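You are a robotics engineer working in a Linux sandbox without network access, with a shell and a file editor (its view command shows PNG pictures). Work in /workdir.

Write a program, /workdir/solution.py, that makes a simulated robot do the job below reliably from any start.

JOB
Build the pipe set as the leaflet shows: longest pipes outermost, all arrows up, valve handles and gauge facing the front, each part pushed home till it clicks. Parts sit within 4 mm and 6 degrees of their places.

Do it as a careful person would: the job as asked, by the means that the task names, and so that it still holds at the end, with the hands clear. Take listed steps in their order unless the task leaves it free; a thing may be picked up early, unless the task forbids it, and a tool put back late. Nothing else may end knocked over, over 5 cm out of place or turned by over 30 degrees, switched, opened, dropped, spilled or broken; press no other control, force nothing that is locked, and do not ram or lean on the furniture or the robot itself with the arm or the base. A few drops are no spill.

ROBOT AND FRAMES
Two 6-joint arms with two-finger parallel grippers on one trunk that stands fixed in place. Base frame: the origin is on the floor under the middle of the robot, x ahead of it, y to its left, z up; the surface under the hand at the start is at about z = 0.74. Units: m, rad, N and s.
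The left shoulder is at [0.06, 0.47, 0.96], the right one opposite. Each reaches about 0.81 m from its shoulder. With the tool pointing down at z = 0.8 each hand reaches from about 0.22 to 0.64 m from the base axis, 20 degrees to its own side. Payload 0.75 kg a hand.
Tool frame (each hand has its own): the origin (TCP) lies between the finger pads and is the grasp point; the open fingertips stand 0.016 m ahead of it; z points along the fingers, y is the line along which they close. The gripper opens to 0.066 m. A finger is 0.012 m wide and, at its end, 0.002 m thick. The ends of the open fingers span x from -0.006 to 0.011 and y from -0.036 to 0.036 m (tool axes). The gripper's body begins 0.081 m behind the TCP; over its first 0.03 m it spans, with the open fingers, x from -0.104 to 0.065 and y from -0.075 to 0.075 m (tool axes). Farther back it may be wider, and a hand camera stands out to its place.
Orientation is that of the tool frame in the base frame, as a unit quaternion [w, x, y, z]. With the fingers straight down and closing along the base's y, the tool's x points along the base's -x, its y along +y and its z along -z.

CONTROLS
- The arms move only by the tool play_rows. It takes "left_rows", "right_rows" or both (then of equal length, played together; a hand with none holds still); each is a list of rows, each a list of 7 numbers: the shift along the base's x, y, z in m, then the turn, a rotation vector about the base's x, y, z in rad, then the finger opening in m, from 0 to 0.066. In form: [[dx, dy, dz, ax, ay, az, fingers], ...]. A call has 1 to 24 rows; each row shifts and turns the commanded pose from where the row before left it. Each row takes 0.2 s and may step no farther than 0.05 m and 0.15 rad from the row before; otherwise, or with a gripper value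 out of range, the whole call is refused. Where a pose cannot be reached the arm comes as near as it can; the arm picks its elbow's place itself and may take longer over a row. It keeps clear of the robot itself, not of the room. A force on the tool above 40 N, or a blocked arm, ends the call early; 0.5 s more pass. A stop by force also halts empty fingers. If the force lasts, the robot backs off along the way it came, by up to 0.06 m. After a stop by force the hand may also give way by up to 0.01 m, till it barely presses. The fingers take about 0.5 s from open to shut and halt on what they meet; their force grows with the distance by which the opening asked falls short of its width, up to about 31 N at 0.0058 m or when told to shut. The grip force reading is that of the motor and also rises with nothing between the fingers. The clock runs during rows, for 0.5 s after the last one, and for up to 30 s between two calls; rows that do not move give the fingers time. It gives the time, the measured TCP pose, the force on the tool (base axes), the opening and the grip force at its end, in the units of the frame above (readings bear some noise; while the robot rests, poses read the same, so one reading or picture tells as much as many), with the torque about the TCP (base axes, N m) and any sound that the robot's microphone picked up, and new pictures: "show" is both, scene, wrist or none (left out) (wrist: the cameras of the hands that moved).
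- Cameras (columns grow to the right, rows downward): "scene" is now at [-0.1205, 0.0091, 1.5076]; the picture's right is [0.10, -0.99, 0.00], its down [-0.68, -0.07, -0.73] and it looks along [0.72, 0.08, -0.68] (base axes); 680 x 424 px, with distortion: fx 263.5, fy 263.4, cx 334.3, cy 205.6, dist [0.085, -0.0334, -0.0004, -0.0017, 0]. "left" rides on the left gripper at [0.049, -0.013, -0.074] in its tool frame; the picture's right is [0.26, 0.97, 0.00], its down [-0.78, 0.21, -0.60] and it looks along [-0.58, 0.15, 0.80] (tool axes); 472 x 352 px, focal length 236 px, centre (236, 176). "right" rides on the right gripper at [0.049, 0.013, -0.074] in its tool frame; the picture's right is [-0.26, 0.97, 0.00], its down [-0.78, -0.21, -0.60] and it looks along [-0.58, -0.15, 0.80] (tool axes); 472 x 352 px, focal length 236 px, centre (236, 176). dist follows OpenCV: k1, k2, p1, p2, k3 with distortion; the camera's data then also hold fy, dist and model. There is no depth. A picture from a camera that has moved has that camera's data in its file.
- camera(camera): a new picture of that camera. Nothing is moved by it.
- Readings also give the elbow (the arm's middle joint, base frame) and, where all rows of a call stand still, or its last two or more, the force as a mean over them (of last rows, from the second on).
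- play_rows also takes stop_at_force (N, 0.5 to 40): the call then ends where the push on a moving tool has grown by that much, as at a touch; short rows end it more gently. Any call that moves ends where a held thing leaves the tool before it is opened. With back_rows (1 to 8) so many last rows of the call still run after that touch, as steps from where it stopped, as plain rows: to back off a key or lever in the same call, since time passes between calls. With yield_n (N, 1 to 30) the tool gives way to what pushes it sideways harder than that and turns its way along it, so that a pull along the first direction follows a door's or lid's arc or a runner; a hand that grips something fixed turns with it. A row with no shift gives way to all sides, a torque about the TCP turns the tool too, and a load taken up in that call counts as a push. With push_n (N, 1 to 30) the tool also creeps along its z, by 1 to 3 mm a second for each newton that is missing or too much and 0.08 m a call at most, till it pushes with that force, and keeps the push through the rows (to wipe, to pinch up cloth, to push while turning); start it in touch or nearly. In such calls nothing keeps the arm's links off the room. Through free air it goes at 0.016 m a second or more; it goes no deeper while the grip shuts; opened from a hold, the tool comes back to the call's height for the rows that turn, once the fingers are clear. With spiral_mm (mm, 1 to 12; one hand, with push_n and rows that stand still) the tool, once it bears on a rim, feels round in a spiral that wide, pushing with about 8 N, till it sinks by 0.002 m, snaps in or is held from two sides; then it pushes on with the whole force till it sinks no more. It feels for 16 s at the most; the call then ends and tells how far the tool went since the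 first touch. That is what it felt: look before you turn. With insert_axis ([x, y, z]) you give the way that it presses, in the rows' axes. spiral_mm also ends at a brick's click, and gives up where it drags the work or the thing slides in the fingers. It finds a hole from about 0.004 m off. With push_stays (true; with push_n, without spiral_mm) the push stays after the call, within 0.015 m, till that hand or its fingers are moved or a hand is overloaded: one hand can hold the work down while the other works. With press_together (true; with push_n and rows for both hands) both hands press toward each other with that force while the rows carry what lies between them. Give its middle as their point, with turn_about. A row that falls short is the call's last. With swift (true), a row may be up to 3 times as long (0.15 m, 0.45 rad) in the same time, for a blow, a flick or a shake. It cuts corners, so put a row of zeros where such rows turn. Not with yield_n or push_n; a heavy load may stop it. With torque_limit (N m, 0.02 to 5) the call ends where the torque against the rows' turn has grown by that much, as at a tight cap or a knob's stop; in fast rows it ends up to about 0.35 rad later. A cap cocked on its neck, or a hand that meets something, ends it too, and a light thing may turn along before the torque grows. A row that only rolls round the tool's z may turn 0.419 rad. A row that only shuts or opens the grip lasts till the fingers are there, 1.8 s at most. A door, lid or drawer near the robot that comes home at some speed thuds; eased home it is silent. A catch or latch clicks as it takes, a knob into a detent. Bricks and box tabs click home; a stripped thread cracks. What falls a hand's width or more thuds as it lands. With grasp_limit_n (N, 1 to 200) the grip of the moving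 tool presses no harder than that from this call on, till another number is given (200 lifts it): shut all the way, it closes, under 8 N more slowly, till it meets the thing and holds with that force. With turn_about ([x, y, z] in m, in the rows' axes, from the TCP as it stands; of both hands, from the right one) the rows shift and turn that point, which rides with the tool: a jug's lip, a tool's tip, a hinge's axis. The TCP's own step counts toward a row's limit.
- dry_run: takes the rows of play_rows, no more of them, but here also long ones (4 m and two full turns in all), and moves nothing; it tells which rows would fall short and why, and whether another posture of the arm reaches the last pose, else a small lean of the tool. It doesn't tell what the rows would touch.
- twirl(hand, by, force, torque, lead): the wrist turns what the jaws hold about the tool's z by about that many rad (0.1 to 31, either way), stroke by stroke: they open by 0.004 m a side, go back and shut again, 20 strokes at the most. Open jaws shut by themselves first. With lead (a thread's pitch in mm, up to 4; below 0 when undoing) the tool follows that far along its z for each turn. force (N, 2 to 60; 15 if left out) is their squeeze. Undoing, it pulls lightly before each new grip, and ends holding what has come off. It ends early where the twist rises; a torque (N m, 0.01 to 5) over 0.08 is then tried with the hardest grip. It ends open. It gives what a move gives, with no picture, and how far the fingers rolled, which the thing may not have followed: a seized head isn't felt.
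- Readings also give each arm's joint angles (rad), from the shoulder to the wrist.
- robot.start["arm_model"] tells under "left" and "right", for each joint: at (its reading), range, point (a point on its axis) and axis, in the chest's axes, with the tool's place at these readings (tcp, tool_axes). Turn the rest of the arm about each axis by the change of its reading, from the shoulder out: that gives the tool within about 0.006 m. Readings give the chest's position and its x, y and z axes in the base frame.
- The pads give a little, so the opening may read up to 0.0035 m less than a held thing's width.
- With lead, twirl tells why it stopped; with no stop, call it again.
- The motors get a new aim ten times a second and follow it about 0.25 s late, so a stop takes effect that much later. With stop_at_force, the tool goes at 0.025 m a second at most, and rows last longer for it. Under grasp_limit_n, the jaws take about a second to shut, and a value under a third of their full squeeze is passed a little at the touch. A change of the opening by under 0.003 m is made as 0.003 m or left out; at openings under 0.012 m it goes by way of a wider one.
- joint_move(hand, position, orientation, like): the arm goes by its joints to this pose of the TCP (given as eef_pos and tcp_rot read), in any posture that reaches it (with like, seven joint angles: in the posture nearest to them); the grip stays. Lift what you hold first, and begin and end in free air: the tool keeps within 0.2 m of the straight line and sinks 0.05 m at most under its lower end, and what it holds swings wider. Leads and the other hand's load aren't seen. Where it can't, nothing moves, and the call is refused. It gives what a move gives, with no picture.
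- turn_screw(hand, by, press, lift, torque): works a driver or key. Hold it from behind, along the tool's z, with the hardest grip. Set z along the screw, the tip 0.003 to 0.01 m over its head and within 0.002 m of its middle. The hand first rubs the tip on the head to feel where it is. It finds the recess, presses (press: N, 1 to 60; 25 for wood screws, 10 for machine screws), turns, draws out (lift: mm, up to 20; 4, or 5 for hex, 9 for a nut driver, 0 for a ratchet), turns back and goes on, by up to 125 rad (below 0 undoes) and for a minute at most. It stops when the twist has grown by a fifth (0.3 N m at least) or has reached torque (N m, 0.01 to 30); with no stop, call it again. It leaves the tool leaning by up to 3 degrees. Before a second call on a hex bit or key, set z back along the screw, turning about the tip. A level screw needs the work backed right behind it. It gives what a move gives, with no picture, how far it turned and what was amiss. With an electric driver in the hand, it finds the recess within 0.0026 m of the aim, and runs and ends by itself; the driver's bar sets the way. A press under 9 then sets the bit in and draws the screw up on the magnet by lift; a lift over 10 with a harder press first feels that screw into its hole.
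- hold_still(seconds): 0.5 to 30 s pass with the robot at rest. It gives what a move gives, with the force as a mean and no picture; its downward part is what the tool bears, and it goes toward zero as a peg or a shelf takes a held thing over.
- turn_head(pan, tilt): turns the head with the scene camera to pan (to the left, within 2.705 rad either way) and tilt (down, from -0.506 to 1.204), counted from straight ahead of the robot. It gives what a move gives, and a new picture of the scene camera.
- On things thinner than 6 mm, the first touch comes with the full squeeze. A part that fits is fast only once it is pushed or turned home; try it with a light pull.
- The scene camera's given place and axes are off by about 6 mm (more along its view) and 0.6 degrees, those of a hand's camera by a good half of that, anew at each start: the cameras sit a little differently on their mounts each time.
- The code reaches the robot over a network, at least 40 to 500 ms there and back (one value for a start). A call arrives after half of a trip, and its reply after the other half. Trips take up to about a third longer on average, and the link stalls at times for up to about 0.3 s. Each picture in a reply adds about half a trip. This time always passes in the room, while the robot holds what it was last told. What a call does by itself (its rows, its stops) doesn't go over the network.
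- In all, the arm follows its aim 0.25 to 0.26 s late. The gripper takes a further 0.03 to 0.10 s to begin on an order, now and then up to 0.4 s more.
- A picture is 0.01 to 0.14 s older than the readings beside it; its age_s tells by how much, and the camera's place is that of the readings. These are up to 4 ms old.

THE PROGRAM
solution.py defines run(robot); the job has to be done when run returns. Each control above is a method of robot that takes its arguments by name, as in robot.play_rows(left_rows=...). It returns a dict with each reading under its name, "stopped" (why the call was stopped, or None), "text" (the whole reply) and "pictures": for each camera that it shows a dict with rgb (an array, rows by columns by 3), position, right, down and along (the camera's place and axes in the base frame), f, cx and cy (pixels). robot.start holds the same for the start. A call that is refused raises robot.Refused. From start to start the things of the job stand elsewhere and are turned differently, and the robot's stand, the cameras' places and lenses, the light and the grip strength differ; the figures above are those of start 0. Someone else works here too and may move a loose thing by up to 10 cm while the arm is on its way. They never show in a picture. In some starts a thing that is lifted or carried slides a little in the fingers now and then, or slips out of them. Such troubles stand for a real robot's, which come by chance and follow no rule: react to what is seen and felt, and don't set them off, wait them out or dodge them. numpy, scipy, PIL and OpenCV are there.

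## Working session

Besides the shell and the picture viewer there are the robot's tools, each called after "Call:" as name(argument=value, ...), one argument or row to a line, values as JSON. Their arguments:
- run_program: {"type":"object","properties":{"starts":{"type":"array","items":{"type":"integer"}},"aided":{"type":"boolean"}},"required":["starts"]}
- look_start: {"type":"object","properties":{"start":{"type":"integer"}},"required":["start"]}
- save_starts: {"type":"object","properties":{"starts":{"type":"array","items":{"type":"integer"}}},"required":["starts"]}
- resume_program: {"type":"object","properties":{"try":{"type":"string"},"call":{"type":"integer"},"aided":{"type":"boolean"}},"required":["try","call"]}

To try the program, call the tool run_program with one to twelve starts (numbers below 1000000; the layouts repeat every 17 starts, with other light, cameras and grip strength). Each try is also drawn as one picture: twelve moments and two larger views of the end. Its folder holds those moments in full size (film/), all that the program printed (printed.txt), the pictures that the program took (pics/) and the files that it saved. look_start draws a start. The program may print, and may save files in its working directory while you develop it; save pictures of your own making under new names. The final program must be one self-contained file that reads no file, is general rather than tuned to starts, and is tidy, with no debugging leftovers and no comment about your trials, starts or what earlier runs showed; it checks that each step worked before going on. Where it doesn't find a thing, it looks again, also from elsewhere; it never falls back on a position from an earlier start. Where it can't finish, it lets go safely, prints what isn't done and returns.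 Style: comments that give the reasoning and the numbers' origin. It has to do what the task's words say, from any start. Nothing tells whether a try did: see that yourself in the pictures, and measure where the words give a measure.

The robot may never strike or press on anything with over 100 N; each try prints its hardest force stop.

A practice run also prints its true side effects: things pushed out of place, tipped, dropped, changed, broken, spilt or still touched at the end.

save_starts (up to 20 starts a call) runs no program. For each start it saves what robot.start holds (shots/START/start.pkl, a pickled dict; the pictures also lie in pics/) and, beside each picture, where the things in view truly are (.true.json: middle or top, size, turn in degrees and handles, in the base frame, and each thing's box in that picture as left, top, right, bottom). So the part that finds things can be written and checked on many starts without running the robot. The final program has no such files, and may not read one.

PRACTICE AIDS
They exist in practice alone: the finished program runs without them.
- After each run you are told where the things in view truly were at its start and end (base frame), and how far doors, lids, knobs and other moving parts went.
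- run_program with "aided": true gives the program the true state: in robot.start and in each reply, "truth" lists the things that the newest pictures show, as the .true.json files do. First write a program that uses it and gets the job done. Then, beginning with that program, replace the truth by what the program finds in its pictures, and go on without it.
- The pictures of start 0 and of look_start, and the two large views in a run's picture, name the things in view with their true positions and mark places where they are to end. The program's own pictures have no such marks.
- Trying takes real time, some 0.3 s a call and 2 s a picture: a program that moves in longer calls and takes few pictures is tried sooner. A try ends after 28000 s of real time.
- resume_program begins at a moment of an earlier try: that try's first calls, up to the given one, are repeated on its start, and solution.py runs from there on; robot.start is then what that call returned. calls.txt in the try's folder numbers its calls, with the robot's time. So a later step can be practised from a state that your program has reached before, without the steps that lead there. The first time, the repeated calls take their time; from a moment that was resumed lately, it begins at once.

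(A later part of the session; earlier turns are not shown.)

```bash
cd /workdir && cat dev/s/p8_world.py dev/s/p9_grips.py
```

```text
# ----------------------------------------------------------------------------------------------
# The scene, and moving and looking about in it.
# ----------------------------------------------------------------------------------------------

# Poses of the left tool (x, y, z, azimuth, pitch) that show all of its half of the table and
# exercise every joint for the calibration; the right arm mirrors them, half a round later.
SURVEY = [(0.45, 0.21, 1.03, 0, 20), (0.40, 0.12, 1.02, -50, -10), (0.33, 0.09, 0.99, -20, -15),
          (0.38, 0.05, 1.03, 30, -15), (0.30, 0.12, 0.95, -15, 15), (0.34, 0.26, 1.02, -10, -15),
          (0.29, 0.30, 0.95, 20, 15), (0.29, 0.48, 0.95, -35, 15), (0.30, 0.51, 1.03, -100, -15),
          (0.41, 0.47, 1.03, -100, -15), (0.40, 0.44, 1.02, -60, -15), (0.41, 0.31, 1.02, 20, -15)]
PARKING = [(0.33, 0.37, 1.04, -25, 15), (0.3, 0.5, 1.09, 0, 25), (0.3, 0.55, 1.2, 10, 50)]
PATCHES = np.mgrid[0.33:0.6:0.25, -0.45:0.5:0.225].reshape(2, -1).T  # one picture of a search shows about that much
RESTING = leave([3, 3, 0], [0, 0, 1])


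def gone(tally, share=0.3):
    """Whether too few of a thing's edges were found. Even white before a white wall shows 0.4 of them."""
    found, due = tally
    return due > 40 and found < share * due


def posture(arm, x, y, z, azimuth, pitch):
    mirror = 1 if arm.side == "left" else -1
    return joints_for(arm.side, pose((x, mirror * y, z), tool_axes(mirror * azimuth * DEG, pitch * DEG)))


class World(Rig):
    def __init__(self, robot, things):
        super().__init__(robot)
        self.things, self.table = things, Thing("table", None, local=pose(Z * TABLE_Z))
        self.strange = np.zeros((0, 3))
        self.focus = np.array([0.42, 0, TABLE_Z])  # where the work goes on, and so where to look after a trouble

    @property
    def scene(self):
        return [t for t in self.things if all(a.local is not None for a in t.lineage())]

    def freedom(self, thing, shift, turn):
        """How far a fit may move a loose thing. One that stands on the bare table cannot lean, and is set straight."""
        if thing.flat:
            return RESTING
        T = thing.local
        held_up = any((abs(apply(inv(t.local), T[:3, 3])) < t.shape.points.max(0))[:2].all() for t in self.scene if t.flat)
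        if held_up or abs(T[2, 2]) < 0.93 or apply(T, thing.shape.points)[:, 2].min() > 8 * MM:
            return leave(shift, turn)
        T = moved(T, np.r_[0, 0, 0, turn_between(T[:3, 2], np.sign(T[2, 2]) * Z)], apply(T, thing.middle))
        thing.local = pose(-Z * apply(T, thing.shape.points)[:, 2].min()) @ T
        return leave([shift, shift, 0.6], [0.2, 0.2, turn])

    def space(self, arm, without=(), others=None, brush=0):
        """What the arm has to keep clear of, with the other arm as it stands or in the given postures."""
        other = self.other(arm)
        points = [apply(t.pose(), t.shape.points) for t in self.scene if t is not arm.held and t not in without]
        points += [arm_skin(other.side, q, other.width) for q in ([other.q] if others is None else others)]
        return Space(arm, np.vstack([self.strange, *points]), self.table.local, brush)

    def go(self, arm, goal, opening=None, park=True):
        """Take a clear way to that posture; first the other arm parks and empty fingers go to the opening."""
        if park:
            self.park(self.other(arm), goal)
        load = None
        if arm.held:
            points = apply(arm.held.local, arm.held.shape.points)
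            load = points[thinned(points, 8 * MM)]
        elif opening is not None:
            arm.opening = float(opening)
        self.follow({arm: self.space(arm).route(goal, max(arm.width, arm.opening), load)})

    def park(self, arm, others_goal=None):
        """Go to the first parking place that leaves the other arm room, now and at its goal."""
        other, places = self.other(arm), np.array([posture(arm, *place) for place in PARKING])
        space = self.space(arm, others=[other.q] + [others_goal] * (others_goal is not None))
        q = places[space.room(places, WIDE, enough=0.06).argmax()]
        if norm(arm.q - q) > 0.1:
            self.go(arm, q, park=False)

    def viewpoint(self, arm, points, distance, liking, others=None):
        """A posture from which the arm's camera sees the points, and the share that it sees.

        liking(directions to the camera) rates the sides to look from, from 0 to 1.
        """
        n, middle, camera = 3000, points.mean(0), arm.camera()
        R = tool_axes(RNG.uniform(-np.pi, np.pi, n), RNG.uniform(-0.5, 1.6, n)) @ spin(2, RNG.normal(0, 0.35, n))
        # The picture is clear in its middle, between the fingers, and on the side away from them.
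        rays = unit(np.c_[RNG.normal(0, 0.1, n), RNG.uniform(-0.4, 0, n), np.ones(n)])
        reach = distance * RNG.uniform(1, 1.9, n)
        T = pose(middle - (R @ apply(camera, rays * reach[:, None])[..., None])[..., 0], R)
        Q, eyes = joints_for(arm.side, T), apply(T, camera[:3, 3])
        worth = (liking(unit(eyes - middle)) * distance / reach * (leeway(Q) > 0.05)
                 * np.exp(-0.5 * norm((Q - arm.q) * JOINT_LEVERS)))
        order = np.argsort(-worth)[:np.clip(np.count_nonzero(worth), 1, 300)]
        order = order[(self.space(arm, others=others).room(Q[order], WIDE, enough=0.02) > 0.015) & (worth[order] > 0)][:25]
        if not len(order):
            return None, 0
        other = self.other(arm)
        solids = [(t.shape.solids, t.pose()) for t in self.scene] + robot_solids(other.side, other.q, other.width)
        seen = np.array([np.mean(cast(eyes[k], unit(points - eyes[k]), solids + robot_solids(arm.side, Q[k], WIDE))[0]
                                 > norm(points - eyes[k]) - 0.02) for k in order])
        best = np.argmax(worth[order] * seen ** 3)
        return Q[order[best]], seen[best]

    def look_at(self, points, distance, count, liking):
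        """So many pictures of the points, each from a new side, by the nearest empty hand that can."""
        views, middle = [], points.mean(0)

        def worth(d):
            return liking(d) * np.prod([np.sin(angle_between(d, v.eye - middle)) ** 2 for v in views], 0)

        for arm in sorted(self.arms, key=lambda a: norm(SHOULDER[a.side] - middle)):
            while len(views) < count and not arm.held:
                q, seen = self.viewpoint(arm, points, distance, worth, others=[])
                if seen < 0.4:
                    break
                self.go(arm, q)
                views += self.pictures(arm)
        return views

    def search(self, around):
        """Check the scene round a place; then go on over the table, nearest places first, till nothing is missing."""
        views, patch = [], 0.08 * ring(1, 0.5) + Z * (TABLE_Z + 0.04)
        for k, spot in enumerate([around[:2], *PATCHES[np.argsort(norm(PATCHES - around[:2]))]]):
            views += self.look_at(patch + np.r_[spot, 0], 0.24, 2 if k else 3, lambda d: d[:, 2] > 0.7)
            if not views:
                continue
            loose = [t for t in self.scene if t.parent is self.table]
            tallies = fit(views, {t: self.freedom(t, 1.5, 2) for t in loose}, self.scene, 6,
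                          slack={view: leave(1.5, 0.3) for view in views})
            # What has slid along its own length still shows many of its edges, so all that fits poorly is sought anew.
            doubtful = {t: t.local for t in loose if gone(tallies[t], 0.5)}
            for thing in doubtful:
                thing.local = None
            sought = [t for t in self.things if t.local is None]
            LOG('    search', k, len(views), [(t.name, tallies[t].round() if t in loose else None) for t in sought])  #D
            find(views, self.table, self.scene, sought)
            LOG('      found', [(t.name, t.centre() / MM) for t in sought if t.local is not None])  #D
            missing = [t for t in sought if t.local is None and (t not in doubtful or gone(tallies[t]))]
            for thing, local in doubtful.items():
                if thing.local is None and (thing.flat or thing not in missing):
                    thing.local = local  # till a board or holder is found, the arms keep clear of where it was
            if not missing:
                return
        raise Trouble("the %s is nowhere to be seen" % missing[0].name)

    def survey(self):
        """Look over the bare table with both hands at once."""
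        views = []
        for k in range(len(SURVEY)):
            goals = {arm: posture(arm, *SURVEY[k - lag]) for arm, lag in zip(self.arms, (0, len(SURVEY) // 2))}
            if k:
                self.follow({arm: paced(arm.side, np.linspace(arm.q, q, 20)) for arm, q in goals.items()})
            else:
                for arm in reversed(self.arms):
                    self.jump(arm, goals[arm])
            views += self.pictures(*self.arms)
        return views

    def take_in(self, views):
        """Calibrate the arms and find everything."""
        known = calibrate(self.arms, views)
        find(views, self.table, [], [t for t in self.things if t.flat])
        fit(views, {self.table: leave([0, 0, 3], [0.3, 0.3, 0]), **{t: RESTING for t in self.scene}}, self.scene, 6, known=known)
        find(views, self.table, self.scene, [t for t in self.things if t.local is None])
        fit(views, {self.table: leave([0, 0, 2], [0.2, 0.2, 0]), **{t: self.freedom(t, 2, 2) for t in self.scene}},
            self.scene, 4, known=known)
        self.strange = strange_obstacles(views, self.table, self.scene)
# ----------------------------------------------------------------------------------------------
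# Planning how to hold a part. Where no grip serves both to pick it up and to put it in, it is
# passed to the other hand or set down on the table on the way.
# ----------------------------------------------------------------------------------------------

PAD_X = 3 * MM      # the middle of the pads lies this far from the TCP, towards the camera
STAND_OFF = 0.045   # the fingers come and go in a straight line over this distance
LIFT = 0.035        # clears the pipe stand's holes, which are 21 mm deep
HOVER = 0.015       # the first gap between a part and what it goes in
LEAST_ROOM = 2.5 * MM
SET_DOWN_COST, PASSING_COST = 4, 3.5  # a poor grip costs about 1, a tight fit for the hand about as much
TURNS = np.arange(24) * 15 * DEG


@dataclass
class Grips:
    """Tool poses in a part's frame. Those in one row are the same but for the part's symmetry."""
    T: np.ndarray
    width: np.ndarray
    opening: np.ndarray
    cost: np.ndarray


@dataclass(eq=False)
class Part(Thing):
    sites: list = ()            # to grip: (middle, lines along which the fingers may close, width, cost), in mm
    base: Thing = None          # what it goes in or on
    seat: np.ndarray = None     # its pose there, in that thing's frame
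    travel: float = DEPTH * MM  # from the first touch to home
    off: np.ndarray = None      # how far from home it was seen after it had clicked and been let go

    def variants(self, T):
        """Tool poses in the part's frame that come to the same as T."""
        return T[..., None, :, :] if self.front else pose(R=spin(2, TURNS)) @ T[..., None, :, :]

    @cached_property
    def grips(self):
        return self.find_grips(TURNS, (4, 11))

    @cached_property
    def fine_grips(self):
        return self.find_grips(spread(2 * np.pi, 6 * DEG), (5, 10, 13))

    def find_grips(self, pitches, depths):
        """All grips in which only the pads touch it, each with the least opening that gets the fingers on and off.

        A depth tells how far ahead of the TCP the site lies; the nearer to the fingertips, the less sure the hold.
        """
        T, rows = [], []
        for (middle, lines, width, cost), depth in itertools.product(self.sites, depths):
            R = np.vstack([along(line) @ spin(0, np.pi / 2) @ spin(1, pitches) for line in lines])
            T.append(pose(np.array(middle) * MM, R) @ pose((-PAD_X, 0, -depth * MM)))
            rows += [(width * MM, cost + ((depth - 4) / 9) ** 2)] * len(R)
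        T, (width, cost), tree = np.vstack(T), np.transpose(rows), tree_of(self.shape.points)
        if not self.front:
            T = pose(R=spin(2, RNG.uniform(0, TURNS[1], len(T)))) @ T  # so that their variants fill each other's gaps
        # The fingers must be clear all the way as they shut, of a valve's handle for one.
        unsolved = np.all([room_among(tree, hand_balls(T, width + 2 * gap), 5 * MM) > min(gap, 3 * MM) - 0.7 * MM
                           for gap in np.array([0, 2, 4, 6.5, 9]) * MM], 0)
        opening = np.zeros(len(T))
        for wider in np.array([13, 21, 30]) * MM:
            tried, room = np.minimum(width + wider, WIDE), np.where(unsolved, 5 * MM, -1)
            for back in np.linspace(0, STAND_OFF, 4):
                room = room_among(tree, hand_balls(T @ pose(-back * Z), tried), room)
            opening[room > 4 * MM], unsolved = tried[room > 4 * MM], unsolved & (room <= 4 * MM)
        return Grips(*(x[opening > 0] for x in (self.variants(T), width, opening, cost)))


def awkwardness(q, T):
    """The cost of working in a posture: near a joint's limit, or with the camera not looking from below."""
    return np.where(leeway(q) > 0.08, 2 * np.exp(-leeway(q).clip(0) / 0.14) + 0.6 * abs(T[..., 2, 0] + 0.7), np.inf)


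def tightness(space, T, width, opening, rise):
    """The cost of coming to each tool pose with open fingers and of rising from it with the part, or the reverse."""
    cost, q = np.zeros(len(T)), joints_for(space.arm.side, T)
    room = np.full(len(T), 12 * MM)
    stages = [(T @ pose(-back * Z), opening, 0) for back in np.linspace(0, STAND_OFF, 4)]
    # Shut on the part, the fingers are bound to be near what it sits in.
    stages += [(pose(up[:, None] * Z) @ T, width, 2 * MM) for up in np.linspace(0, rise, 4)]
    for stage, fingers, allowed in stages:
        Q = joints_for(space.arm.side, stage)
        cost[(leeway(Q) < 0.03) | (abs(Q - q).max(1) > 0.9)] = np.inf
        left = (room > LEAST_ROOM) & (cost == 0)
        if left.any():
            room[left] = np.minimum(room[left], space.room(Q[left], fingers[left]) + allowed)
    return np.where(room > LEAST_ROOM, cost + 2.5 * np.exp(-room.clip(0) / (4 * MM)), np.inf)


def meeting(spaces, giver, grip, width, opening, offers):
    """A place in the air where one hand, with that grip, can pass a part to the other.

    The offers are grips (with their costs) from which the taker can put it in. Gives the cost,
    the part's pose, and the taker's grip, width and opening.
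    """
    arms = [spaces[giver].arm, spaces[1 - giver].arm]
    backs = pose(-np.linspace(0, STAND_OFF, 4)[:, None] * Z)
    swept = tree_of(np.vstack([apply(grip, hand_skin(width)), *apply(grip @ backs, hand_skin(opening))]))
    G, (wide, shut, cost) = offers.T.reshape(-1, 4, 4), np.repeat([offers.opening, offers.width, offers.cost], offers.T.shape[1], 1)
    room = room_among(swept, hand_balls(G, shut), 15 * MM)
    for back in backs:
        room = room_among(swept, hand_balls(G @ back, wide), room)
    cost = np.where(room > 6 * MM, cost + 2 * np.exp(-room.clip(0) / (6 * MM)), np.inf)
    for k in np.argsort(cost + RNG.uniform(0, 0.3, len(cost)))[:min(4, np.isfinite(cost).sum())]:
        n, side = 1500, np.sign(SHOULDER[arms[0].side][1])
        R = tool_axes(-side * RNG.uniform(0, 2, n), RNG.uniform(0, 1.9, n)) @ spin(2, RNG.uniform(-np.pi, np.pi, n))
        places = pose(RNG.uniform((0.26, -0.15, 0.9), (0.5, 0.15, 1.12), (n, 3)), R) @ inv(grip)
        Q = np.array([joints_for(arm.side, places[:, None] @ g @ backs[[0, -1]]) for arm, g in zip(arms, (grip, G[k]))])
        ease = np.where(abs(Q[:, :, 0] - Q[:, :, 1]).max((0, 2)) < 0.6, leeway(Q).min((0, 2)), 0)
        for i in np.argsort(-np.minimum(ease, 0.45) + 0.2 * places[:, 2, 3])[:12]:
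            links = [tree_of(arm_skin(arm.side, q[i, 0], WIDE)[-2 * len(LINK_SKIN):]) for arm, q in zip(arms, Q)]
            if ease[i] > 0.12 and all(
                    min(space.room(q[i], WIDE, enough=0.04).min(), tree.query(arm_skin(space.arm.side, q[i, 0], WIDE)[::9])[0].min())
                    > 0.03 for space, q, tree in zip((spaces[giver], spaces[1 - giver]), Q, links[::-1])):
                return cost[k] + PASSING_COST, places[i], G[k], shut[k], wide[k]
    return (np.inf,)


def cheapest(legs, resting, holding):
    """The least costs of having the part at each rest and in each grip, by putting it down and taking it up."""
    for _ in range(3):
        holding = np.minimum(holding, (resting[:, None, None] + legs).min(0))
        resting = np.r_[resting[:2], np.minimum(resting, (holding + legs).min((1, 2)) + SET_DOWN_COST)[2:]]
    return resting, holding


@dataclass
class Move:
    """What to do next: the arm is to pick, seat, set down or take over the part, which is then at that pose."""
    kind: str
    arm: Arm
    place: np.ndarray
    grip: np.ndarray
    width: float
    opening: float
    cost: float
    rise: float = 0


class Planner:
    """Finds the cheapest way of a part to its seat.

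    The rests are its pose now, its seat, and places on the table; the rises tell how high it is
    lifted from each. cost[rest, arm, grip, variant] starts as a hopeful guess, and the room round
    the hand is checked only where that promises most. Daring adds chance, so that a way that
    has failed is not taken for ever.
    """

    def __init__(self, spaces, part, rests, rises, daring=0):
        self.spaces, self.arms, self.rests, self.rises = spaces, [space.arm for space in spaces], rests, rises
        self.grips = part.fine_grips if spaces[0].brush else part.grips
        self.holder = part.parent if part.parent in self.arms else None
        if self.holder:
            as_held = (part.variants(inv(part.local)), self.holder.width + 2 * MM, self.holder.release, 0)
            self.grips = Grips(*(np.concatenate([old, [new]]) for old, new in zip(vars(self.grips).values(), as_held)))
        self.cost = np.full((len(rests), 2, *self.grips.T.shape[:2]), np.inf)
        for rest, cost in zip(rests, self.cost):
            T = rest @ self.grips.T
            above = apply(T, HAND_CORNERS)[..., 2].min(-1) > TABLE_Z - 0.01
            for a, arm in enumerate(self.arms):
                cost[a][above] = awkwardness(joints_for(arm.side, T[above]), T[above])
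        self.cost += (self.grips.cost + daring * RNG.exponential(size=(2, len(self.grips.T))))[..., None] / 2
        # At the seat, the hand's own camera should see what the part goes in, a little below one side of its foot.
        foot = part.shape.points[part.shape.points[:, 2] < MM]
        mouths = foot[[foot[:, 0].argmin(), foot[:, 0].argmax()]] - 0.025 * Z
        for a, arm in enumerate(self.arms):
            cameras, blind = (self.grips.T @ arm.camera()).reshape(-1, 4, 4), True
            for mouth in mouths:
                hidden = cast(mouth, unit(cameras[:, :3, 3] - mouth), [(part.shape.solids, np.eye(4))])[2] >= 0
                spot = apply(inv(cameras), mouth)
                blind &= hidden | (abs(spot[:, :2]) > (0.9, 0.68) * spot[:, 2:]).any(1)
            self.cost[1, a] += 1.5 * blind.reshape(self.grips.T.shape[:2])
        self.checked = np.isinf(self.cost)

    def check(self, promise):
        """Add the tightness to the entries with the best promise among those not yet checked."""
        promise = np.where(self.checked, np.inf, promise).ravel()
        some = np.argpartition(promise, 200)[:200]
        r, a, k, s = np.unravel_index(some[np.isfinite(promise[some])], self.cost.shape)
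        for n in set(a):
            i = r[a == n], n, k[a == n], s[a == n]
            self.cost[i] += tightness(self.spaces[n], self.rests[i[0]] @ self.grips.T[i[2:]],
                                      self.grips.width[i[2]], self.grips.opening[i[2]], self.rises[i[0]])
            self.checked[i] = True

    def picking_cost(self):
        """The cost of the best grip where the part is now."""
        only = np.where(np.arange(len(self.rests)) == 0, 0, np.inf)[:, None, None, None]
        while not self.checked[0].flat[self.cost[0].argmin()]:
            self.check(self.cost + only)
        return self.cost[0].min()

    def offers(self, a):
        """The best grips with which that arm can seat the part."""
        only = np.full(self.cost.shape[:2] + (1, 1), np.inf)
        only[1, a] = 0
        for _ in range(3):
            self.check(self.cost + only)
        cost = np.where(self.checked[1, a], self.cost[1, a], np.inf).min(1) + self.grips.cost / 2
        k = np.argsort(cost)[:600 // self.grips.T.shape[1]]
        return Grips(self.grips.T[k], self.grips.width[k], self.grips.opening[k], cost[k])

    def best_move(self, aside=False):
        """The first move of the cheapest way to the seat, or aside to any of the other rests."""
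        grips, nowhere = self.grips, np.full(len(self.rests), np.inf)
        start, goal, holding = nowhere.copy(), nowhere.copy(), np.full(self.cost.shape[1:3], np.inf)
        goal[np.s_[2:] if aside else 1] = 0
        if self.holder:
            holding[self.arms.index(self.holder), -1] = 0
        else:
            start[0] = 0
        # What it takes to finish from each grip by way of the other hand; a guess till a meeting is planned.
        offers, meetings, passing = [] if aside else [self.offers(1), self.offers(0)], {}, np.full_like(holding, np.inf)
        for a, offer in enumerate(offers):
            passing[a] = PASSING_COST + offer.cost.min() + 1.5
        for _ in range(200):
            guess = self.cost + 0.5 * ~self.checked
            to_rest, to_grip = cheapest(guess.min(-1), start, holding)
            from_rest, from_grip = cheapest(guess.min(-1), goal, passing)
            taking = guess + (to_rest[:, None, None] + from_grip)[..., None]
            putting = guess + (to_grip + from_rest[:, None, None])[..., None]
            total, through = (to_grip + from_grip).min(), np.minimum(taking, putting)
            a, k = np.unravel_index((to_grip + passing).argmin(), passing.shape)
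            if np.isinf(total):
                break
            if (through[~self.checked] < total + 1e-6).any():
                self.check(through)
            elif (to_grip + passing)[a, k] < total + 1e-6 and (a, k) not in meetings:
                meetings[a, k] = meeting(self.spaces, a, grips.T[k, 0], grips.width[k], grips.opening[k], offers[a])
                passing[a, k] = meetings[a, k][0]
            else:
                break
        if self.holder:
            a, k = self.arms.index(self.holder), len(grips.T) - 1
            ways = np.where(self.checked[:, a, k], putting[:, a, k], np.inf)
            if meetings.get((a, k), [np.inf])[0] < ways.min():
                return Move("take_over", self.arms[1 - a], *meetings[a, k][1:], meetings[a, k][0])
            r, s = np.unravel_index(ways.argmin(), ways.shape)
        else:
            r, ways = 0, np.where(self.checked[0], taking[0], np.inf)
            a, k, s = np.unravel_index(ways.argmin(), ways.shape)
        return Move(("pick", "seat", "set_down")[min(r, 2)], self.arms[a], self.rests[r],
                    grips.T[k, s], grips.width[k], grips.opening[k], ways.min(), self.rises[r])
```

```bash
cd /workdir && sed -n 1,260p dev/s/pa_work.py
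```

```text
# ----------------------------------------------------------------------------------------------
# Picking up, setting down and pushing home.
# ----------------------------------------------------------------------------------------------

BACK = pose(-STAND_OFF * Z)
IN_HAND = leave([2.5, 1, 2.5], [3, 5, 3])  # the pads centre a part, but it may slide and swing between them
BETWEEN_ARMS = leave(3, 1.5)               # how far the two arms differ on where a thing is
NEAR = 4 * MM                              # the last gap between a part and what it goes in
# A fitting clicks at 15 to 24 N, and the joints' friction takes up some of each push.
PUSHES, HARDEST_PUSH = range(13, 42, 4), 31


def foot(part):
    return part.pose()[:3, 3]


def miss(part):
    """How far the part's foot is from home, and how it is turned, in the axes of its seat."""
    return twist_between(np.eye(4), inv(part.base.pose() @ part.seat) @ part.pose())


def tool_at(part, gap):
    """The pose of the holding hand that has the part so far above its home."""
    return part.base.pose() @ pose(gap * Z) @ part.seat @ inv(part.local)


def confirm(thing, tallies):
    """Make sure that a fit has found enough of the edges of a thing and of what sits in it."""
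    tally = sum(tally for t, tally in tallies.items() if thing in t.lineage())
    LOG('      support', thing.name, tally.round(), tally[0] / (tally[1] + 1))  #D
    if gone(tally):
        raise Trouble("the %s is not where it was" % thing.name)


class Hands(World):
    def refit(self, views, part, freedom):
        """Fit a part from where it is thought to be and from around there, and keep the best."""
        tried, before = [], part.local
        offsets = 2.4 * np.diag(freedom)[freedom >= leave(2, 4)]
        for offset in (np.zeros(6), *offsets, *-offsets):
            part.local = moved(before, offset, np.zeros(3))
            tallies = fit(views, {part: freedom}, self.scene, 10, slack=dict.fromkeys(views, 0))
            found, due = tallies[part]
            tried.append((found - 0.35 * due + 4 * (not offset.any()), part.local, tallies))
        _, part.local, tallies = max(tried, key=lambda t: t[0])
        LOG('    refit', (apply(part.local, part.middle) - apply(before, part.middle)) / MM, twist_between(before, part.local)[3:] / DEG, np.round([t[0] for t in tried]), tallies[part].round())  #D
        return tallies

    def inspect(self, part):
        """Look closely at a part that is not held: is it still there, and which way round is it?"""
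        T = part.pose()
        # From the side, so that its outline tells most, and with the handle or dial in view.
        views = self.look_at(apply(T, part.shape.points[::len(part.shape.points) // 40]), 0.09 + part.shape.radius, 2,
                             lambda d: np.exp(-2 * (d @ T[:3, 2]) ** 2) * (1.3 - part.front * d @ T[:3, 1]) * (d[:, 2] > 0.25))
        if views:
            best_twin(views, part, self.scene, 8)
            confirm(part, fit(views, {part: self.freedom(part, 2, 3)}, self.scene, 4))
            if angle_between(T[:3, :3].ravel(), part.pose()[:3, :3].ravel()) > 0.3:
                part.clues = None
            turn_right_way(views, part, self.scene)
            LOG('    inspect', len(views), (part.centre() - apply(T, part.middle)) / MM, twist_between(T, part.pose())[3:] / DEG)  #D

    def grasp(self, part, move, freedom):
        """Shut the fingers on a part that rests. A last picture from the hand itself takes out the arm's own error."""
        arm = move.arm
        confirm(part, self.refit(self.pictures(arm), part, freedom))
        goal = part.pose() @ move.grip
        arm.way_out, arm.release = goal @ BACK, move.opening
        self.straight(arm, goal @ pose(-0.03 * Z))
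        self.straight(arm, goal, speed=0.01)
        self.settle(arm, goal)
        LOG('      at', twist_between(arm.T, goal) / leave(1, 1), arm.force)  #D
        self.set_opening(arm, 0)
        LOG('      width', arm.width / MM, move.width / MM, arm.squeeze)  #D
        if abs(arm.width + 2 * MM - move.width) > 4 * MM:  # the pads give by about 2 mm
            raise Trouble("the fingers missed the " + part.name)
        arm.held, arm.fumbles, part.parent, part.local = part, 0, arm, inv(move.grip)

    def let_go(self, arm, parent, T):
        """Open the fingers and draw them back; the part is then in that thing, at that pose."""
        arm.held.attach(parent, T)
        arm.held, arm.way_out = None, arm.T @ BACK
        self.relax(arm)
        self.set_opening(arm, arm.release)
        self.back_off(arm)

    def back_off(self, arm):
        goal, arm.way_out = arm.way_out, None
        self.straight(arm, goal, speed=0.015)

    def look_in_hand(self, arm):
        self.refit(self.pictures(arm), arm.held, IN_HAND)

    def pick(self, part, move):
        arm = move.arm
        self.go(arm, joints_for(arm.side, move.place @ move.grip @ BACK), move.opening)
        self.grasp(part, move, self.freedom(part, 2, 1))
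        arm.way_out = pose(move.rise * Z) @ arm.T
        self.back_off(arm)
        self.look_in_hand(arm)

    def take_over(self, part, move):
        arm, giver = move.arm, self.other(move.arm)
        self.go(giver, joints_for(giver.side, move.place @ inv(part.local)))
        self.look_in_hand(giver)
        self.go(arm, joints_for(arm.side, part.pose() @ move.grip @ BACK), move.opening, park=False)
        local = part.local
        part.attach(self.table)  # for the taker it is a thing that rests in the air
        try:
            self.grasp(part, move, BETWEEN_ARMS)
        except Trouble:
            part.parent, part.local = giver, local
            raise
        arm.way_out = None
        self.let_go(giver, arm, part.pose())
        self.look_in_hand(arm)

    def set_down(self, part, move):
        arm, part.local = move.arm, inv(move.grip)
        self.go(arm, joints_for(arm.side, pose(LIFT * Z) @ move.place @ move.grip))
        self.look_in_hand(arm)
        goal = move.place @ inv(part.local)
        arm.way_out = arm.T
        self.straight(arm, pose(0.01 * Z) @ goal)
        self.straight(arm, pose(-4 * MM * Z) @ goal, speed=0.004)  # the soft joints make a touch of that
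        LOG('    set down', twist_between(arm.T, goal) / leave(1, 1), arm.force)  #D
        self.let_go(arm, self.table, move.place)

    def watch(self, arm, part):
        """Bring the other hand's camera to see the joint from another side. Gives the arms that look."""
        other, T = self.other(arm), part.pose()
        points = apply(T, np.vstack([part.shape.points[::len(part.shape.points) // 12],
                                     *(8 * MM * ring(1, 1) + z * Z for z in (0, -HOVER, -HOVER - 0.015))]))
        own = unit((apply(arm.T, arm.camera()[:3, 3]) - foot(part)) * [1, 1, 0])
        descent = joints_for(arm.side, pose(-np.linspace(0, part.travel + HOVER, 3)[:, None] * Z) @ arm.T)

        def liking(d):
            across = 1.05 - (unit(d * [1, 1, 0]) @ own) ** 2
            return across * np.exp(-((d[:, 2] - 0.3) / 0.45) ** 2) * (1.6 - part.front * d @ T[:3, 1])

        q, seen = self.viewpoint(other, points, 0.13, liking, descent)
        LOG('    watch', seen)  #D
        if seen < 0.3:
            return [arm]
        self.go(other, q, park=False)
        return [arm, other]

    def measure(self, views, part, freedom, board_shift):
        """Fit the part and what it goes in. The first camera is taken as right, so its arm's error drops out."""
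        board = part.base.lineage()[-2]
        free = {part: freedom, part.base: leave(0.4, 0.5), board: leave([1, 1, 0.7], [0.1, 0.1, 0.25]) * board_shift}
        before = {t: t.local for t in free}  #D
        tallies = fit(views, free, self.scene, 10, slack=dict(zip(views, (0, leave(2.5, 0.4)))))
        LOG('    measure', *[(np.r_[apply(t.local, t.middle) - apply(b, t.middle), twist_between(b, t.local)[3:]] / leave(1, 1), round(support(tallies[t]), 2)) for t, b in before.items()])  #D
        confirm(board, tallies)
        return tallies

    def line_up(self, arms, part):
        """From hovering over the seat, come down to a small gap, in line with it."""
        views = self.pictures(*arms)
        self.refit(views[:1], part, IN_HAND)
        self.measure(views, part, IN_HAND, 3)
        confirm(part, self.refit(views, part, IN_HAND))
        turn_right_way(views, part, self.scene)
        LOG('    miss', miss(part) / leave(1, 1))  #D
        if norm(miss(part)[3:]) > 25 * DEG:
            raise Trouble("the %s is held another way than planned" % part.name)
        for _ in range(4):
            # Coming down to the gap leaves the joints' friction as it will be on the way in.
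            self.straight(arms[0], tool_at(part, part.travel + 0.012), tool_at(part, part.travel + NEAR), speed=0.005)
            self.measure(self.pictures(*arms), part, IN_HAND, 1.5)
            LOG('    miss', miss(part) / leave(1, 1))  #D
            if norm(miss(part)[:2]) < 1.1 * MM and norm(miss(part)[3:]) < 1.5 * DEG:
                break

    def lower(self, arm, part):
        """Go down by stages. A socket's rim is met at once and a cover's lip 12 mm later, so check after each."""
        def down_to(gap):
            self.play({arm: arm.rows_along(paced(arm.side, arm.line(tool_at(part, gap)), 0.005))})
            LOG('    down', round(gap / MM), miss(part) / leave(1, 1), arm.force)  #D
            return miss(part)[2]

        for aim, needed in part.travel - np.array([(9, 4), (22, 16)]) * MM:
            if down_to(aim) > needed:
                # Widening circles with a light touch let it slip in.
                circles = spin(2, np.arange(24) * 50 * DEG)[..., 0] * np.linspace(1, 4, 24)[:, None] - 4 * Z
                self.play({arm: arm.rows_along(joints_for(arm.side, pose(circles * MM) @ tool_at(part, miss(part)[2])))})
                LOG('    wiggled', miss(part) / leave(1, 1), arm.force)  #D
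                if down_to(aim) > needed:
                    raise Trouble("the %s caught on the rim" % part.name)
        down_to(0)

    def push(self, arm, part):
        """Push straight down, harder each time, till the click. Well beyond home it is the pads that slide."""
        home = joints_for(arm.side, tool_at(part, 0))
        for force in PUSHES:
            if self.clicked or norm(arm.force) > HARDEST_PUSH or miss(part)[2] < -7 * MM:
                break
            self.play({arm: arm.rows_along([home] * 3, arm.give(-force * Z, point=foot(part)))})
            LOG('    push', force, miss(part) / leave(1, 1), arm.force)  #D
        if not self.clicked:
            raise Trouble("the %s did not click" % part.name)

    def seat(self, part, move):
        arm, part.local = move.arm, inv(move.grip)
        self.go(arm, joints_for(arm.side, tool_at(part, part.travel + HOVER)))
        arms = self.watch(arm, part)
        arm.way_out = arm.T
        self.line_up(arms, part)
        self.clicked = False
        try:
            self.lower(arm, part)
            self.push(arm, part)
        except Trouble:
            if not self.clicked:  # once it has clicked it is fast, and pulling at it would lift the board
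                raise
        self.let_go(arm, part.base, part.base.pose() @ part.seat)
        self.measure(self.pictures(*arms), part, leave([1, 1, 3], [2, 2, 4]), 3)
        part.off = miss(part)
        LOG('    check', miss(part) / leave(1, 1))  #D

    def recover(self):
        """Find out what the hands still hold, and get them out of tight spots."""
        for arm in self.arms:
            if arm.held and arm.width < EMPTY:
                part, arm.held, self.focus = arm.held, None, arm.held.centre()
                part.parent, part.local = self.table, None
        for arm in self.arms:
            if not arm.held and arm.opening == 0:
                self.set_opening(arm, max(arm.release, arm.width + 0.012))
            if arm.way_out is not None:
                self.back_off(arm)


# ----------------------------------------------------------------------------------------------
# Deciding what to do next.
# ----------------------------------------------------------------------------------------------

HARD = 2.8           # a pick that costs more has little room for the hand, or is at the end of the arm's reach
SOCKET_REACH = 0.68  # farther from a shoulder, the hand must be too level to hold a cover taken from the table
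SLIDE = leave([200, 200, 0], [0, 0, 25])


class Fitter(Hands):
    def __init__(self, robot):
        self.board, holders, self.parts = pipe_set()
        super().__init__(robot, [self.board, *holders, *self.parts])
        self.unsure = False  # whether the scene has to be looked at again before going on
        self.cleared = []    # the pairs of a part and a neighbour that has been moved for its sake
        self.board_steps = 0

    @property
    def loose(self):
        return [part for part in self.parts if part.parent is self.table and part.local is not None]

    @contextmanager
    def supposing(self, places):
        """For the time being, have things in other places: {thing: (parent, pose there)}."""
        before = {thing: (thing.parent, thing.local) for thing in places}
        try:
```

```bash
cd /workdir && sed -n 261,480p dev/s/pa_work.py; cat dev/s/pb_job.py
```

```text
            for thing, place in places.items():
                thing.parent, thing.local = place
            yield
        finally:
            for thing, place in before.items():
                thing.parent, thing.local = place

    def free_spots(self, part):
        """Places on the near side of the table with room for a part and a hand, well spread."""
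        points = np.vstack([self.strange, *(apply(t.pose(), t.shape.points[::3]) for t in self.scene if t is not part)])
        grid = np.mgrid[0.27:0.48:0.02, -0.45:0.45:0.02].reshape(2, -1).T
        gap = tree_of(points[:, :2]).query(grid)[0] - norm(part.shape.points[:, :2]).max()
        worth, spots = np.where(gap > 0.02, np.minimum(gap, 0.07) - 0.08 * abs(grid[:, 1]) + 1, 0), []
        while worth.any() and len(spots) < 10:
            spots.append(np.r_[grid[worth.argmax()], 0])
            worth[norm(grid - spots[-1][:2]) < 0.08] = 0
        return spots

    def rise(self, part):
        """How far a part must be lifted to come free; one that has dropped onto its seat has the farthest to go."""
        on_seat = norm(miss(part)[:2]) < 0.01 and abs(miss(part)[2]) < part.travel
        return max(LIFT, on_seat * (part.travel + HOVER - miss(part)[2]))

    def next_move(self, part, aside, daring=0):
        # Straight to its seat if that is easy; else by way of standing it up; else by way of laying it down, too.
        turns = spin(2, TURNS[::3])
        stages = [([], 0), (turns if part.front else turns[:1], 0), (turns @ spin(0, np.resize([-1, 1], 8) * np.pi / 2), 0)]
        if part.parent in self.arms:  # whatever the grip, fingers that point down can let go just over the table
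            stages.append((tool_axes(TURNS[::3], 0) @ part.local[:3, :3], 0.012))
        for brush in np.array([0, 2, 4, 6]) * MM:
            spaces = [self.space(arm, [part], [], brush) for arm in self.arms]
            rests = [part.pose(), part.base.pose() @ part.seat]
            for ways, gap in stages[aside:]:
                for spot, R in itertools.product(self.free_spots(part) if len(ways) else [], ways):
                    rests.append(self.table.local @ pose(spot + Z * (gap - (part.shape.points @ R[2]).min()), R))
                rises = np.r_[self.rise(part), part.travel + HOVER, [LIFT] * (len(rests) - 2)]
                planner = Planner(spaces, part, np.array(rests), rises, daring)
                if not planner.holder and np.isinf(planner.picking_cost()):
                    break
                move = planner.best_move(aside)
                if move.cost < (np.inf if len(ways) else SET_DOWN_COST + 3):
                    LOG('    brush', brush / MM) if brush else 0  #D
                    return move
        raise Trouble("neither hand can take the %s to its place" % part.name)

    def difficulty(self, part, without=(), margin=0):
        """What it costs to pick the part up, were those things not there; up to twice what counts as hard."""
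        spaces = [self.space(arm, [part, *without], [], -margin) for arm in self.arms]
        return min(Planner(spaces, part, np.array([part.pose()] * 2), np.array([LIFT] * 2)).picking_cost(), 2 * HARD)

    def in_the_way(self, part):
        """A loose neighbour that makes it hard to pick the part up, and is itself easier to take."""
        cost = self.difficulty(part)
        for other in sorted(self.loose, key=lambda p: norm(p.centre() - part.centre()))[1:4] if cost > HARD else ():
            if (part, other) not in self.cleared and max(self.difficulty(part, [other]), self.difficulty(other)) < cost - 1:
                self.cleared.append((part, other))
                return other

    def better_board_place(self):
        """Where the board should go if a socket is out of reach or it bars the way to a part.

        Gives that pose, or None if it may stay, and the loose parts that are in its way.
        """
        board, now = self.board, self.board.pose()
        barred = [part for part in self.loose if self.difficulty(part, self.loose) > 1.8 * HARD
                  and self.difficulty(part, [*self.loose, board]) < 1.8 * HARD]
        twists = np.vstack([np.zeros(6), RNG.uniform(-1, 1, (4000, 6)) * RNG.uniform(0, 1, (4000, 1)) * SLIDE])
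        places = moved(now, twists, now[:3, 3])
        sockets = apply(places, [part.seat[:3, 3] for part in self.parts if part.base is board])
        reach = np.min([norm((sockets - shoulder)[..., :2]) for shoulder in SHOULDER.values()], 0).max(1)
        if not barred and reach[0] < SOCKET_REACH + 0.01:
            return None, []
        others = {t: apply(t.pose(), t.shape.points) for t in self.scene if board not in t.lineage()} | {None: self.strange}
        outlines = [p[thinned(p * [1, 1, 0], 8 * MM)] for p in others.values()]

        def gaps(twist):
            """The gap between the board, moved by that much, and each other thing, seen from above."""
            back = inv(moved(now, twist, now[:3, 3]))
            return np.array([(abs(apply(back, p)[:, :2]) - BOARD_HALF).max(1).min(initial=1) for p in outlines])

        least, tried = np.minimum(gaps(twists[0]) - MM, 8 * MM), []
        costs = 100 * np.maximum(reach - SOCKET_REACH, 0) + norm(twists * [8, 8, 0, 0, 0, 2])
        for k in np.argsort(costs + bool(barred) * RNG.uniform(0, 3, len(costs)) * (costs > costs[0])):
            sweep = np.array([gaps(share * twists[k]) for share in (0.25, 0.5, 0.75, 1)])
            struck = (sweep < least).any(0)
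            in_way = list(itertools.compress(others, struck))
            if set(in_way) <= set(self.loose) - set(barred):
                with self.supposing({board: (None, places[k])}):
                    picks = sum(self.difficulty(part, self.loose, 6 * MM) for part in barred)  # it won't land exactly
                tried.append((costs[k] + picks + np.exp(-sweep[-1, ~struck] / 0.015).sum() + len(in_way), k, in_way))
            if len(tried) > 80:
                break
        _, k, in_way = min(tried)
        LOG('  board', [p.name for p in barred], reach[0], np.array([t[0] for t in sorted(tried)[:4]]), twists[k] / leave(1, 1), reach[k], [p.name for p in in_way])  #D
        return places[k] if k else None, in_way

    def slide_board(self, goal):
        """Draw the board over the table by one of its inner sockets."""
        board, self.focus = self.board, self.board.centre()
        spaces = [self.space(arm, [board], []) for arm in self.arms]
        move = Planner(spaces, board, np.array([board.pose(), goal, goal]), np.zeros(3)).best_move(aside=True)
        if np.isinf(move.cost):
            raise Trouble("neither hand can slide the board")
        arm = move.arm
        LOG('BOARD slide', arm.side, move.cost)  #D
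        self.go(arm, joints_for(arm.side, move.place @ move.grip @ BACK), move.opening)
        self.grasp(board, move, RESTING)
        try:
            self.straight(arm, goal @ move.grip, speed=0.008)
            LOG('    slid', twist_between(arm.T, goal @ move.grip) / leave(1, 1), arm.force)  #D
        finally:
            self.let_go(arm, self.table, board.pose())
        self.unsure, self.focus = True, board.centre()

    def put_straight(self):
        """Undo what the last fit bent to suit one arm."""
        T = self.board.local
        self.board.local = pose(T[:3, 3] * [1, 1, 0], spin(2, np.arctan2(T[1, 0], T[0, 0])))
        for done in (part for part in self.parts if part.parent is part.base):
            done.local = done.seat

    def persist(self, step, *details):
        """Repeat a step till it tells that it is done. It is given the number of troubles that it has had."""
        troubles = 0
        for _ in range(30):
            try:
                if self.board.local is not None:
                    self.put_straight()
                CHECK(self)  #D
                if self.unsure and self.scene:
                    self.recover()
                    self.search(self.focus)
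                self.unsure = False
                if step(troubles, *details):
                    return
            except Trouble as trouble:
                LOG('TROUBLE', trouble)  #D
                self.unsure, troubles = True, troubles + 1
                for arm in self.arms:
                    arm.fumbles += 1
                if troubles > 7:
                    raise
                print("Looking again: %s." % trouble)
        raise Trouble("the work goes round in circles")

    def begin(self, troubles):
        """Survey the table; what is not found then is searched for."""
        if not self.scene:
            self.take_in(self.survey())
        self.unsure = len(self.scene) < len(self.things)
        return not self.unsure

    def place_board(self, troubles):
        """One step of bringing the board to where it leaves room and is within reach. After six it stays as it is."""
        goal, in_way = self.better_board_place()
        self.board_steps += 1
        if goal is None or self.board_steps > 6:
            return True
        for part in in_way:
            self.persist(self.advance, part, True)
        if not in_way:
            self.slide_board(goal)
        return False

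    def sort_out(self):
        """Before anything is built, see to it that each part can be taken when its turn comes."""
        # Of two covers of one colour, the one nearer to the outer pipe goes there.
        for inner, outer in itertools.combinations(self.parts, 2):
            if inner.shape is outer.shape:
                with self.supposing({outer.base: (self.board, outer.base.seat)}):
                    if norm(inner.centre() - outer.base.centre()) < norm(outer.centre() - outer.base.centre()):
                        inner.local, outer.local = outer.local, inner.local
        for k, part in enumerate(self.parts):
            with self.supposing({done: (done.base, done.seat) for done in self.parts[:k]}):
                later = self.difficulty(part, self.loose)
            if later > HARD and self.difficulty(part, self.loose) < later - 0.5:
                self.persist(self.advance, part, True)

    def advance(self, troubles, part, aside=False):
        """One move of a part towards its seat, or aside to a free spot. Tells whether it has got there."""
        if part.parent is part.base:
            return True
        if part.parent is self.table:
            self.focus = part.centre()
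            self.inspect(part)
            neighbour = not aside and self.in_the_way(part)
            if neighbour:
                self.persist(self.advance, neighbour, True)
                return False
        # A grip that has failed twice is given up: the part is set down and taken anew.
        move = self.next_move(part, aside or part.parent in self.arms and part.parent.fumbles == 2, 0.4 * troubles)
        T = move.place @ move.grip  #D
        LOG(part.name.upper(), 'ASIDE' * aside, move.kind, move.arm.side, move.cost, 'pitch', round(np.degrees(np.arctan2(-T[2, 0], -T[2, 2]))), 'at', apply(move.grip, [.003, 0, .004]) / MM, 'q', joints_for(move.arm.side, T))  #D
        self.focus = move.place[:3, 3]
        getattr(self, move.kind)(part, move)
        return aside and move.kind == "set_down"

    def build(self):
        self.persist(self.begin)
        self.persist(self.place_board)
        self.sort_out()
        for part in self.parts:
            self.persist(self.advance, part)

    def withdraw(self):
        """Put down what is still held, and take both hands away from the work."""
        for _ in range(5):
            with suppress(Trouble):
                self.recover()
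                for arm in self.arms:
                    if arm.held:
                        self.set_down(arm.held, self.next_move(arm.held, aside=True))
                    self.park(arm)
                return
# ----------------------------------------------------------------------------------------------
# The job.
# ----------------------------------------------------------------------------------------------

NUT, WAIST = 29.4, 22  # across a fitting's ribbed nut, and across its body
COVER_FOOT = 22.5        # where a cover comes to rest, counted from the foot of its pipe
ROUND_Z, ROUND_X = spin(2, TURNS) @ Y, spin(0, TURNS) @ Y


def on_axis(lines, *rows):
    """Sites to grip on a part's own axis, from rows of height, width and cost."""
    return [((0, 0, height), lines, width, cost) for height, width, cost in rows]


def pipe(name, length, body, tape, base, seat):
    # The tape of the shortest pipes is in their middle, so only its arrows tell which end is up.
    arrows = dict(flip=Y, signs=((-9, 9), (-9, 9), (length - 39.5, length - 33)))
    shape = Shape(pipe_solids(length, body, tape), **arrows if length < 90 else dict(twins=[np.pi * Y]))
    # Held near its middle, a pipe does not swing in the fingers.
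    sites = on_axis([Y], *((h, 2 * PIPE_RADIUS, ((h - 0.6 * length) / 35) ** 2) for h in range(length - 12, 20, -11)))
    return Part(name, shape, tape, sites=sites, base=base, seat=pose(np.array(seat) * MM))


def top_of(thing):
    """Where, on its axis, the next part's foot comes to lie: a socket's depth below its top."""
    return np.array([0, 0, round(2 * thing.shape.centre[2] / MM) - DEPTH])


def pipe_set():
    """The board, the two holders, and the parts in the leaflet's order."""
    board = Part("board", Shape(board_solids(), [np.pi * Z]), front=True, flat=True,
                 sites=[((x, RUN_Y, RUN_Z + BEND - 18), ROUND_Z, NUT, 0) for x in (-PITCH / 2, PITCH / 2)])
    holders = [Thing("pipe stand", Shape(pipe_stand_solids()), flat=True),
               Thing("peg board", Shape(peg_board_solids(), [np.pi * Z]), flat=True)]

    def fitting(name, shape, key, base, sites, front=False):
        return Part(name, shape, key, front, sites=sites, base=base, seat=pose(top_of(base) * MM))

    risers = [pipe(name, length, body, tape, board, (x * PITCH, RUN_Y, RUN_Z + BEND - DEPTH))
              for name, length, body, tape, x in (
                  ("red taped copper pipe", 94, COPPER, RED, -0.5), ("blue taped copper pipe", 82, COPPER, BLUE, 0.5),
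                  ("long copper pipe", 118, COPPER, RED, -1.5), ("long plastic pipe", 118, WHITE, BLUE, 1.5))]
    rings = {colour: Shape(cover_solids(colour), [np.pi * Y]) for colour in (RED, BLUE)}
    covers = [Part("collet cover on the " + riser.name, rings[riser.key], riser.key,
                   sites=on_axis([Y], (6, 29, 0), (8, 29, 0.2)), base=riser, seat=pose(COVER_FOOT * MM * Z),
                   travel=(top_of(riser)[2] + DEPTH - COVER_FOOT) * MM) for riser in risers]
    rolls = [a * DEG * Z for a in (-90, -60, -30, 30, 60, 90)]
    body = on_axis(ROUND_Z, (18, NUT, 0.3), (38, WAIST, 0), (58, NUT, 0.2)) + [((0, -6.3, 38), [Y, -Y], 35.3, 1.5)]
    valves = [fitting(name, Shape(valve_solids(riser.key), rolls, Y), riser.key, riser, body, front=True)
              for name, riser in zip(("red service valve", "blue service valve"), risers)]
    check = fitting("check valve", Shape(check_valve_solids(), flip=Y, signs=((-13, 13), (-13, 13), (42, 49))),
                    YELLOW, risers[2], on_axis([Y], (18, NUT, 0.3), (41, 25.2, 0), (64, NUT, 0.3)))
    # Held by its flat faces, the gauge squares up to the fingers.
    dial = Shape(gauge_solids(), rolls[1:], Z, ((-15, 15), (-14, -12), (62, 92)))
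    faces = [((0, -0.5, height), [Y, -Y], 25, 0) for height in (70, 84)]
    gauge = fitting("gauge", dial, YELLOW, risers[3], on_axis(ROUND_Z, (18, NUT, 1.5), (38, 22, 2.5)) + faces, front=True)
    uppers = [pipe("red taped plastic pipe", 82, WHITE, RED, valves[0], top_of(valves[0])),
              pipe("blue taped plastic pipe", 94, WHITE, BLUE, valves[1], top_of(valves[1]))]
    plug = fitting("blanking plug", Shape(plug_solids(), [np.pi * Y]), GREY, check,
                   on_axis([Y], (38, 20, 0), (42, 20, 0.2), (16, 15, 0.5)) + on_axis([Z, -Z], (24, 48, 2)))
    nuts = [((x, 0, 12), ROUND_Z, NUT, 2) for x in (-45, 45)] + [
        ((side * x, 0, BEND), ROUND_X, NUT, cost) for side in (-1, 1) for x, cost in ((17, 0.8), (23, 0))]
    bridge = fitting("test link", Shape(bridge_solids()), RED, uppers[0], nuts, front=True)
    bridge.seat[0, 3] = PITCH / 2 * MM
    return board, holders, [*risers, *covers, *valves, check, gauge, *uppers, plug, bridge]


def run(robot):
    fitter = Fitter(robot)
    try:
        fitter.build()
    except Trouble as trouble:
        print("Stopped: %s." % trouble)
    finally:
        fitter.withdraw()
    for part in fitter.parts:
        if part.parent is not part.base:
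            print("Not done: the %s is not fitted." % part.name)
        elif part.off is not None and (norm(part.off[:3]) > 4 * MM or norm(part.off[3:]) > 6 * DEG):
            print("In doubt: the %s clicked, but looks %.0f mm and %.0f degrees off."
                  % (part.name, norm(part.off[:3]) / MM, norm(part.off[3:]) / DEG))
    print("%d of %d parts have clicked home." % (sum(p.parent is p.base for p in fitter.parts), len(fitter.parts)))
```

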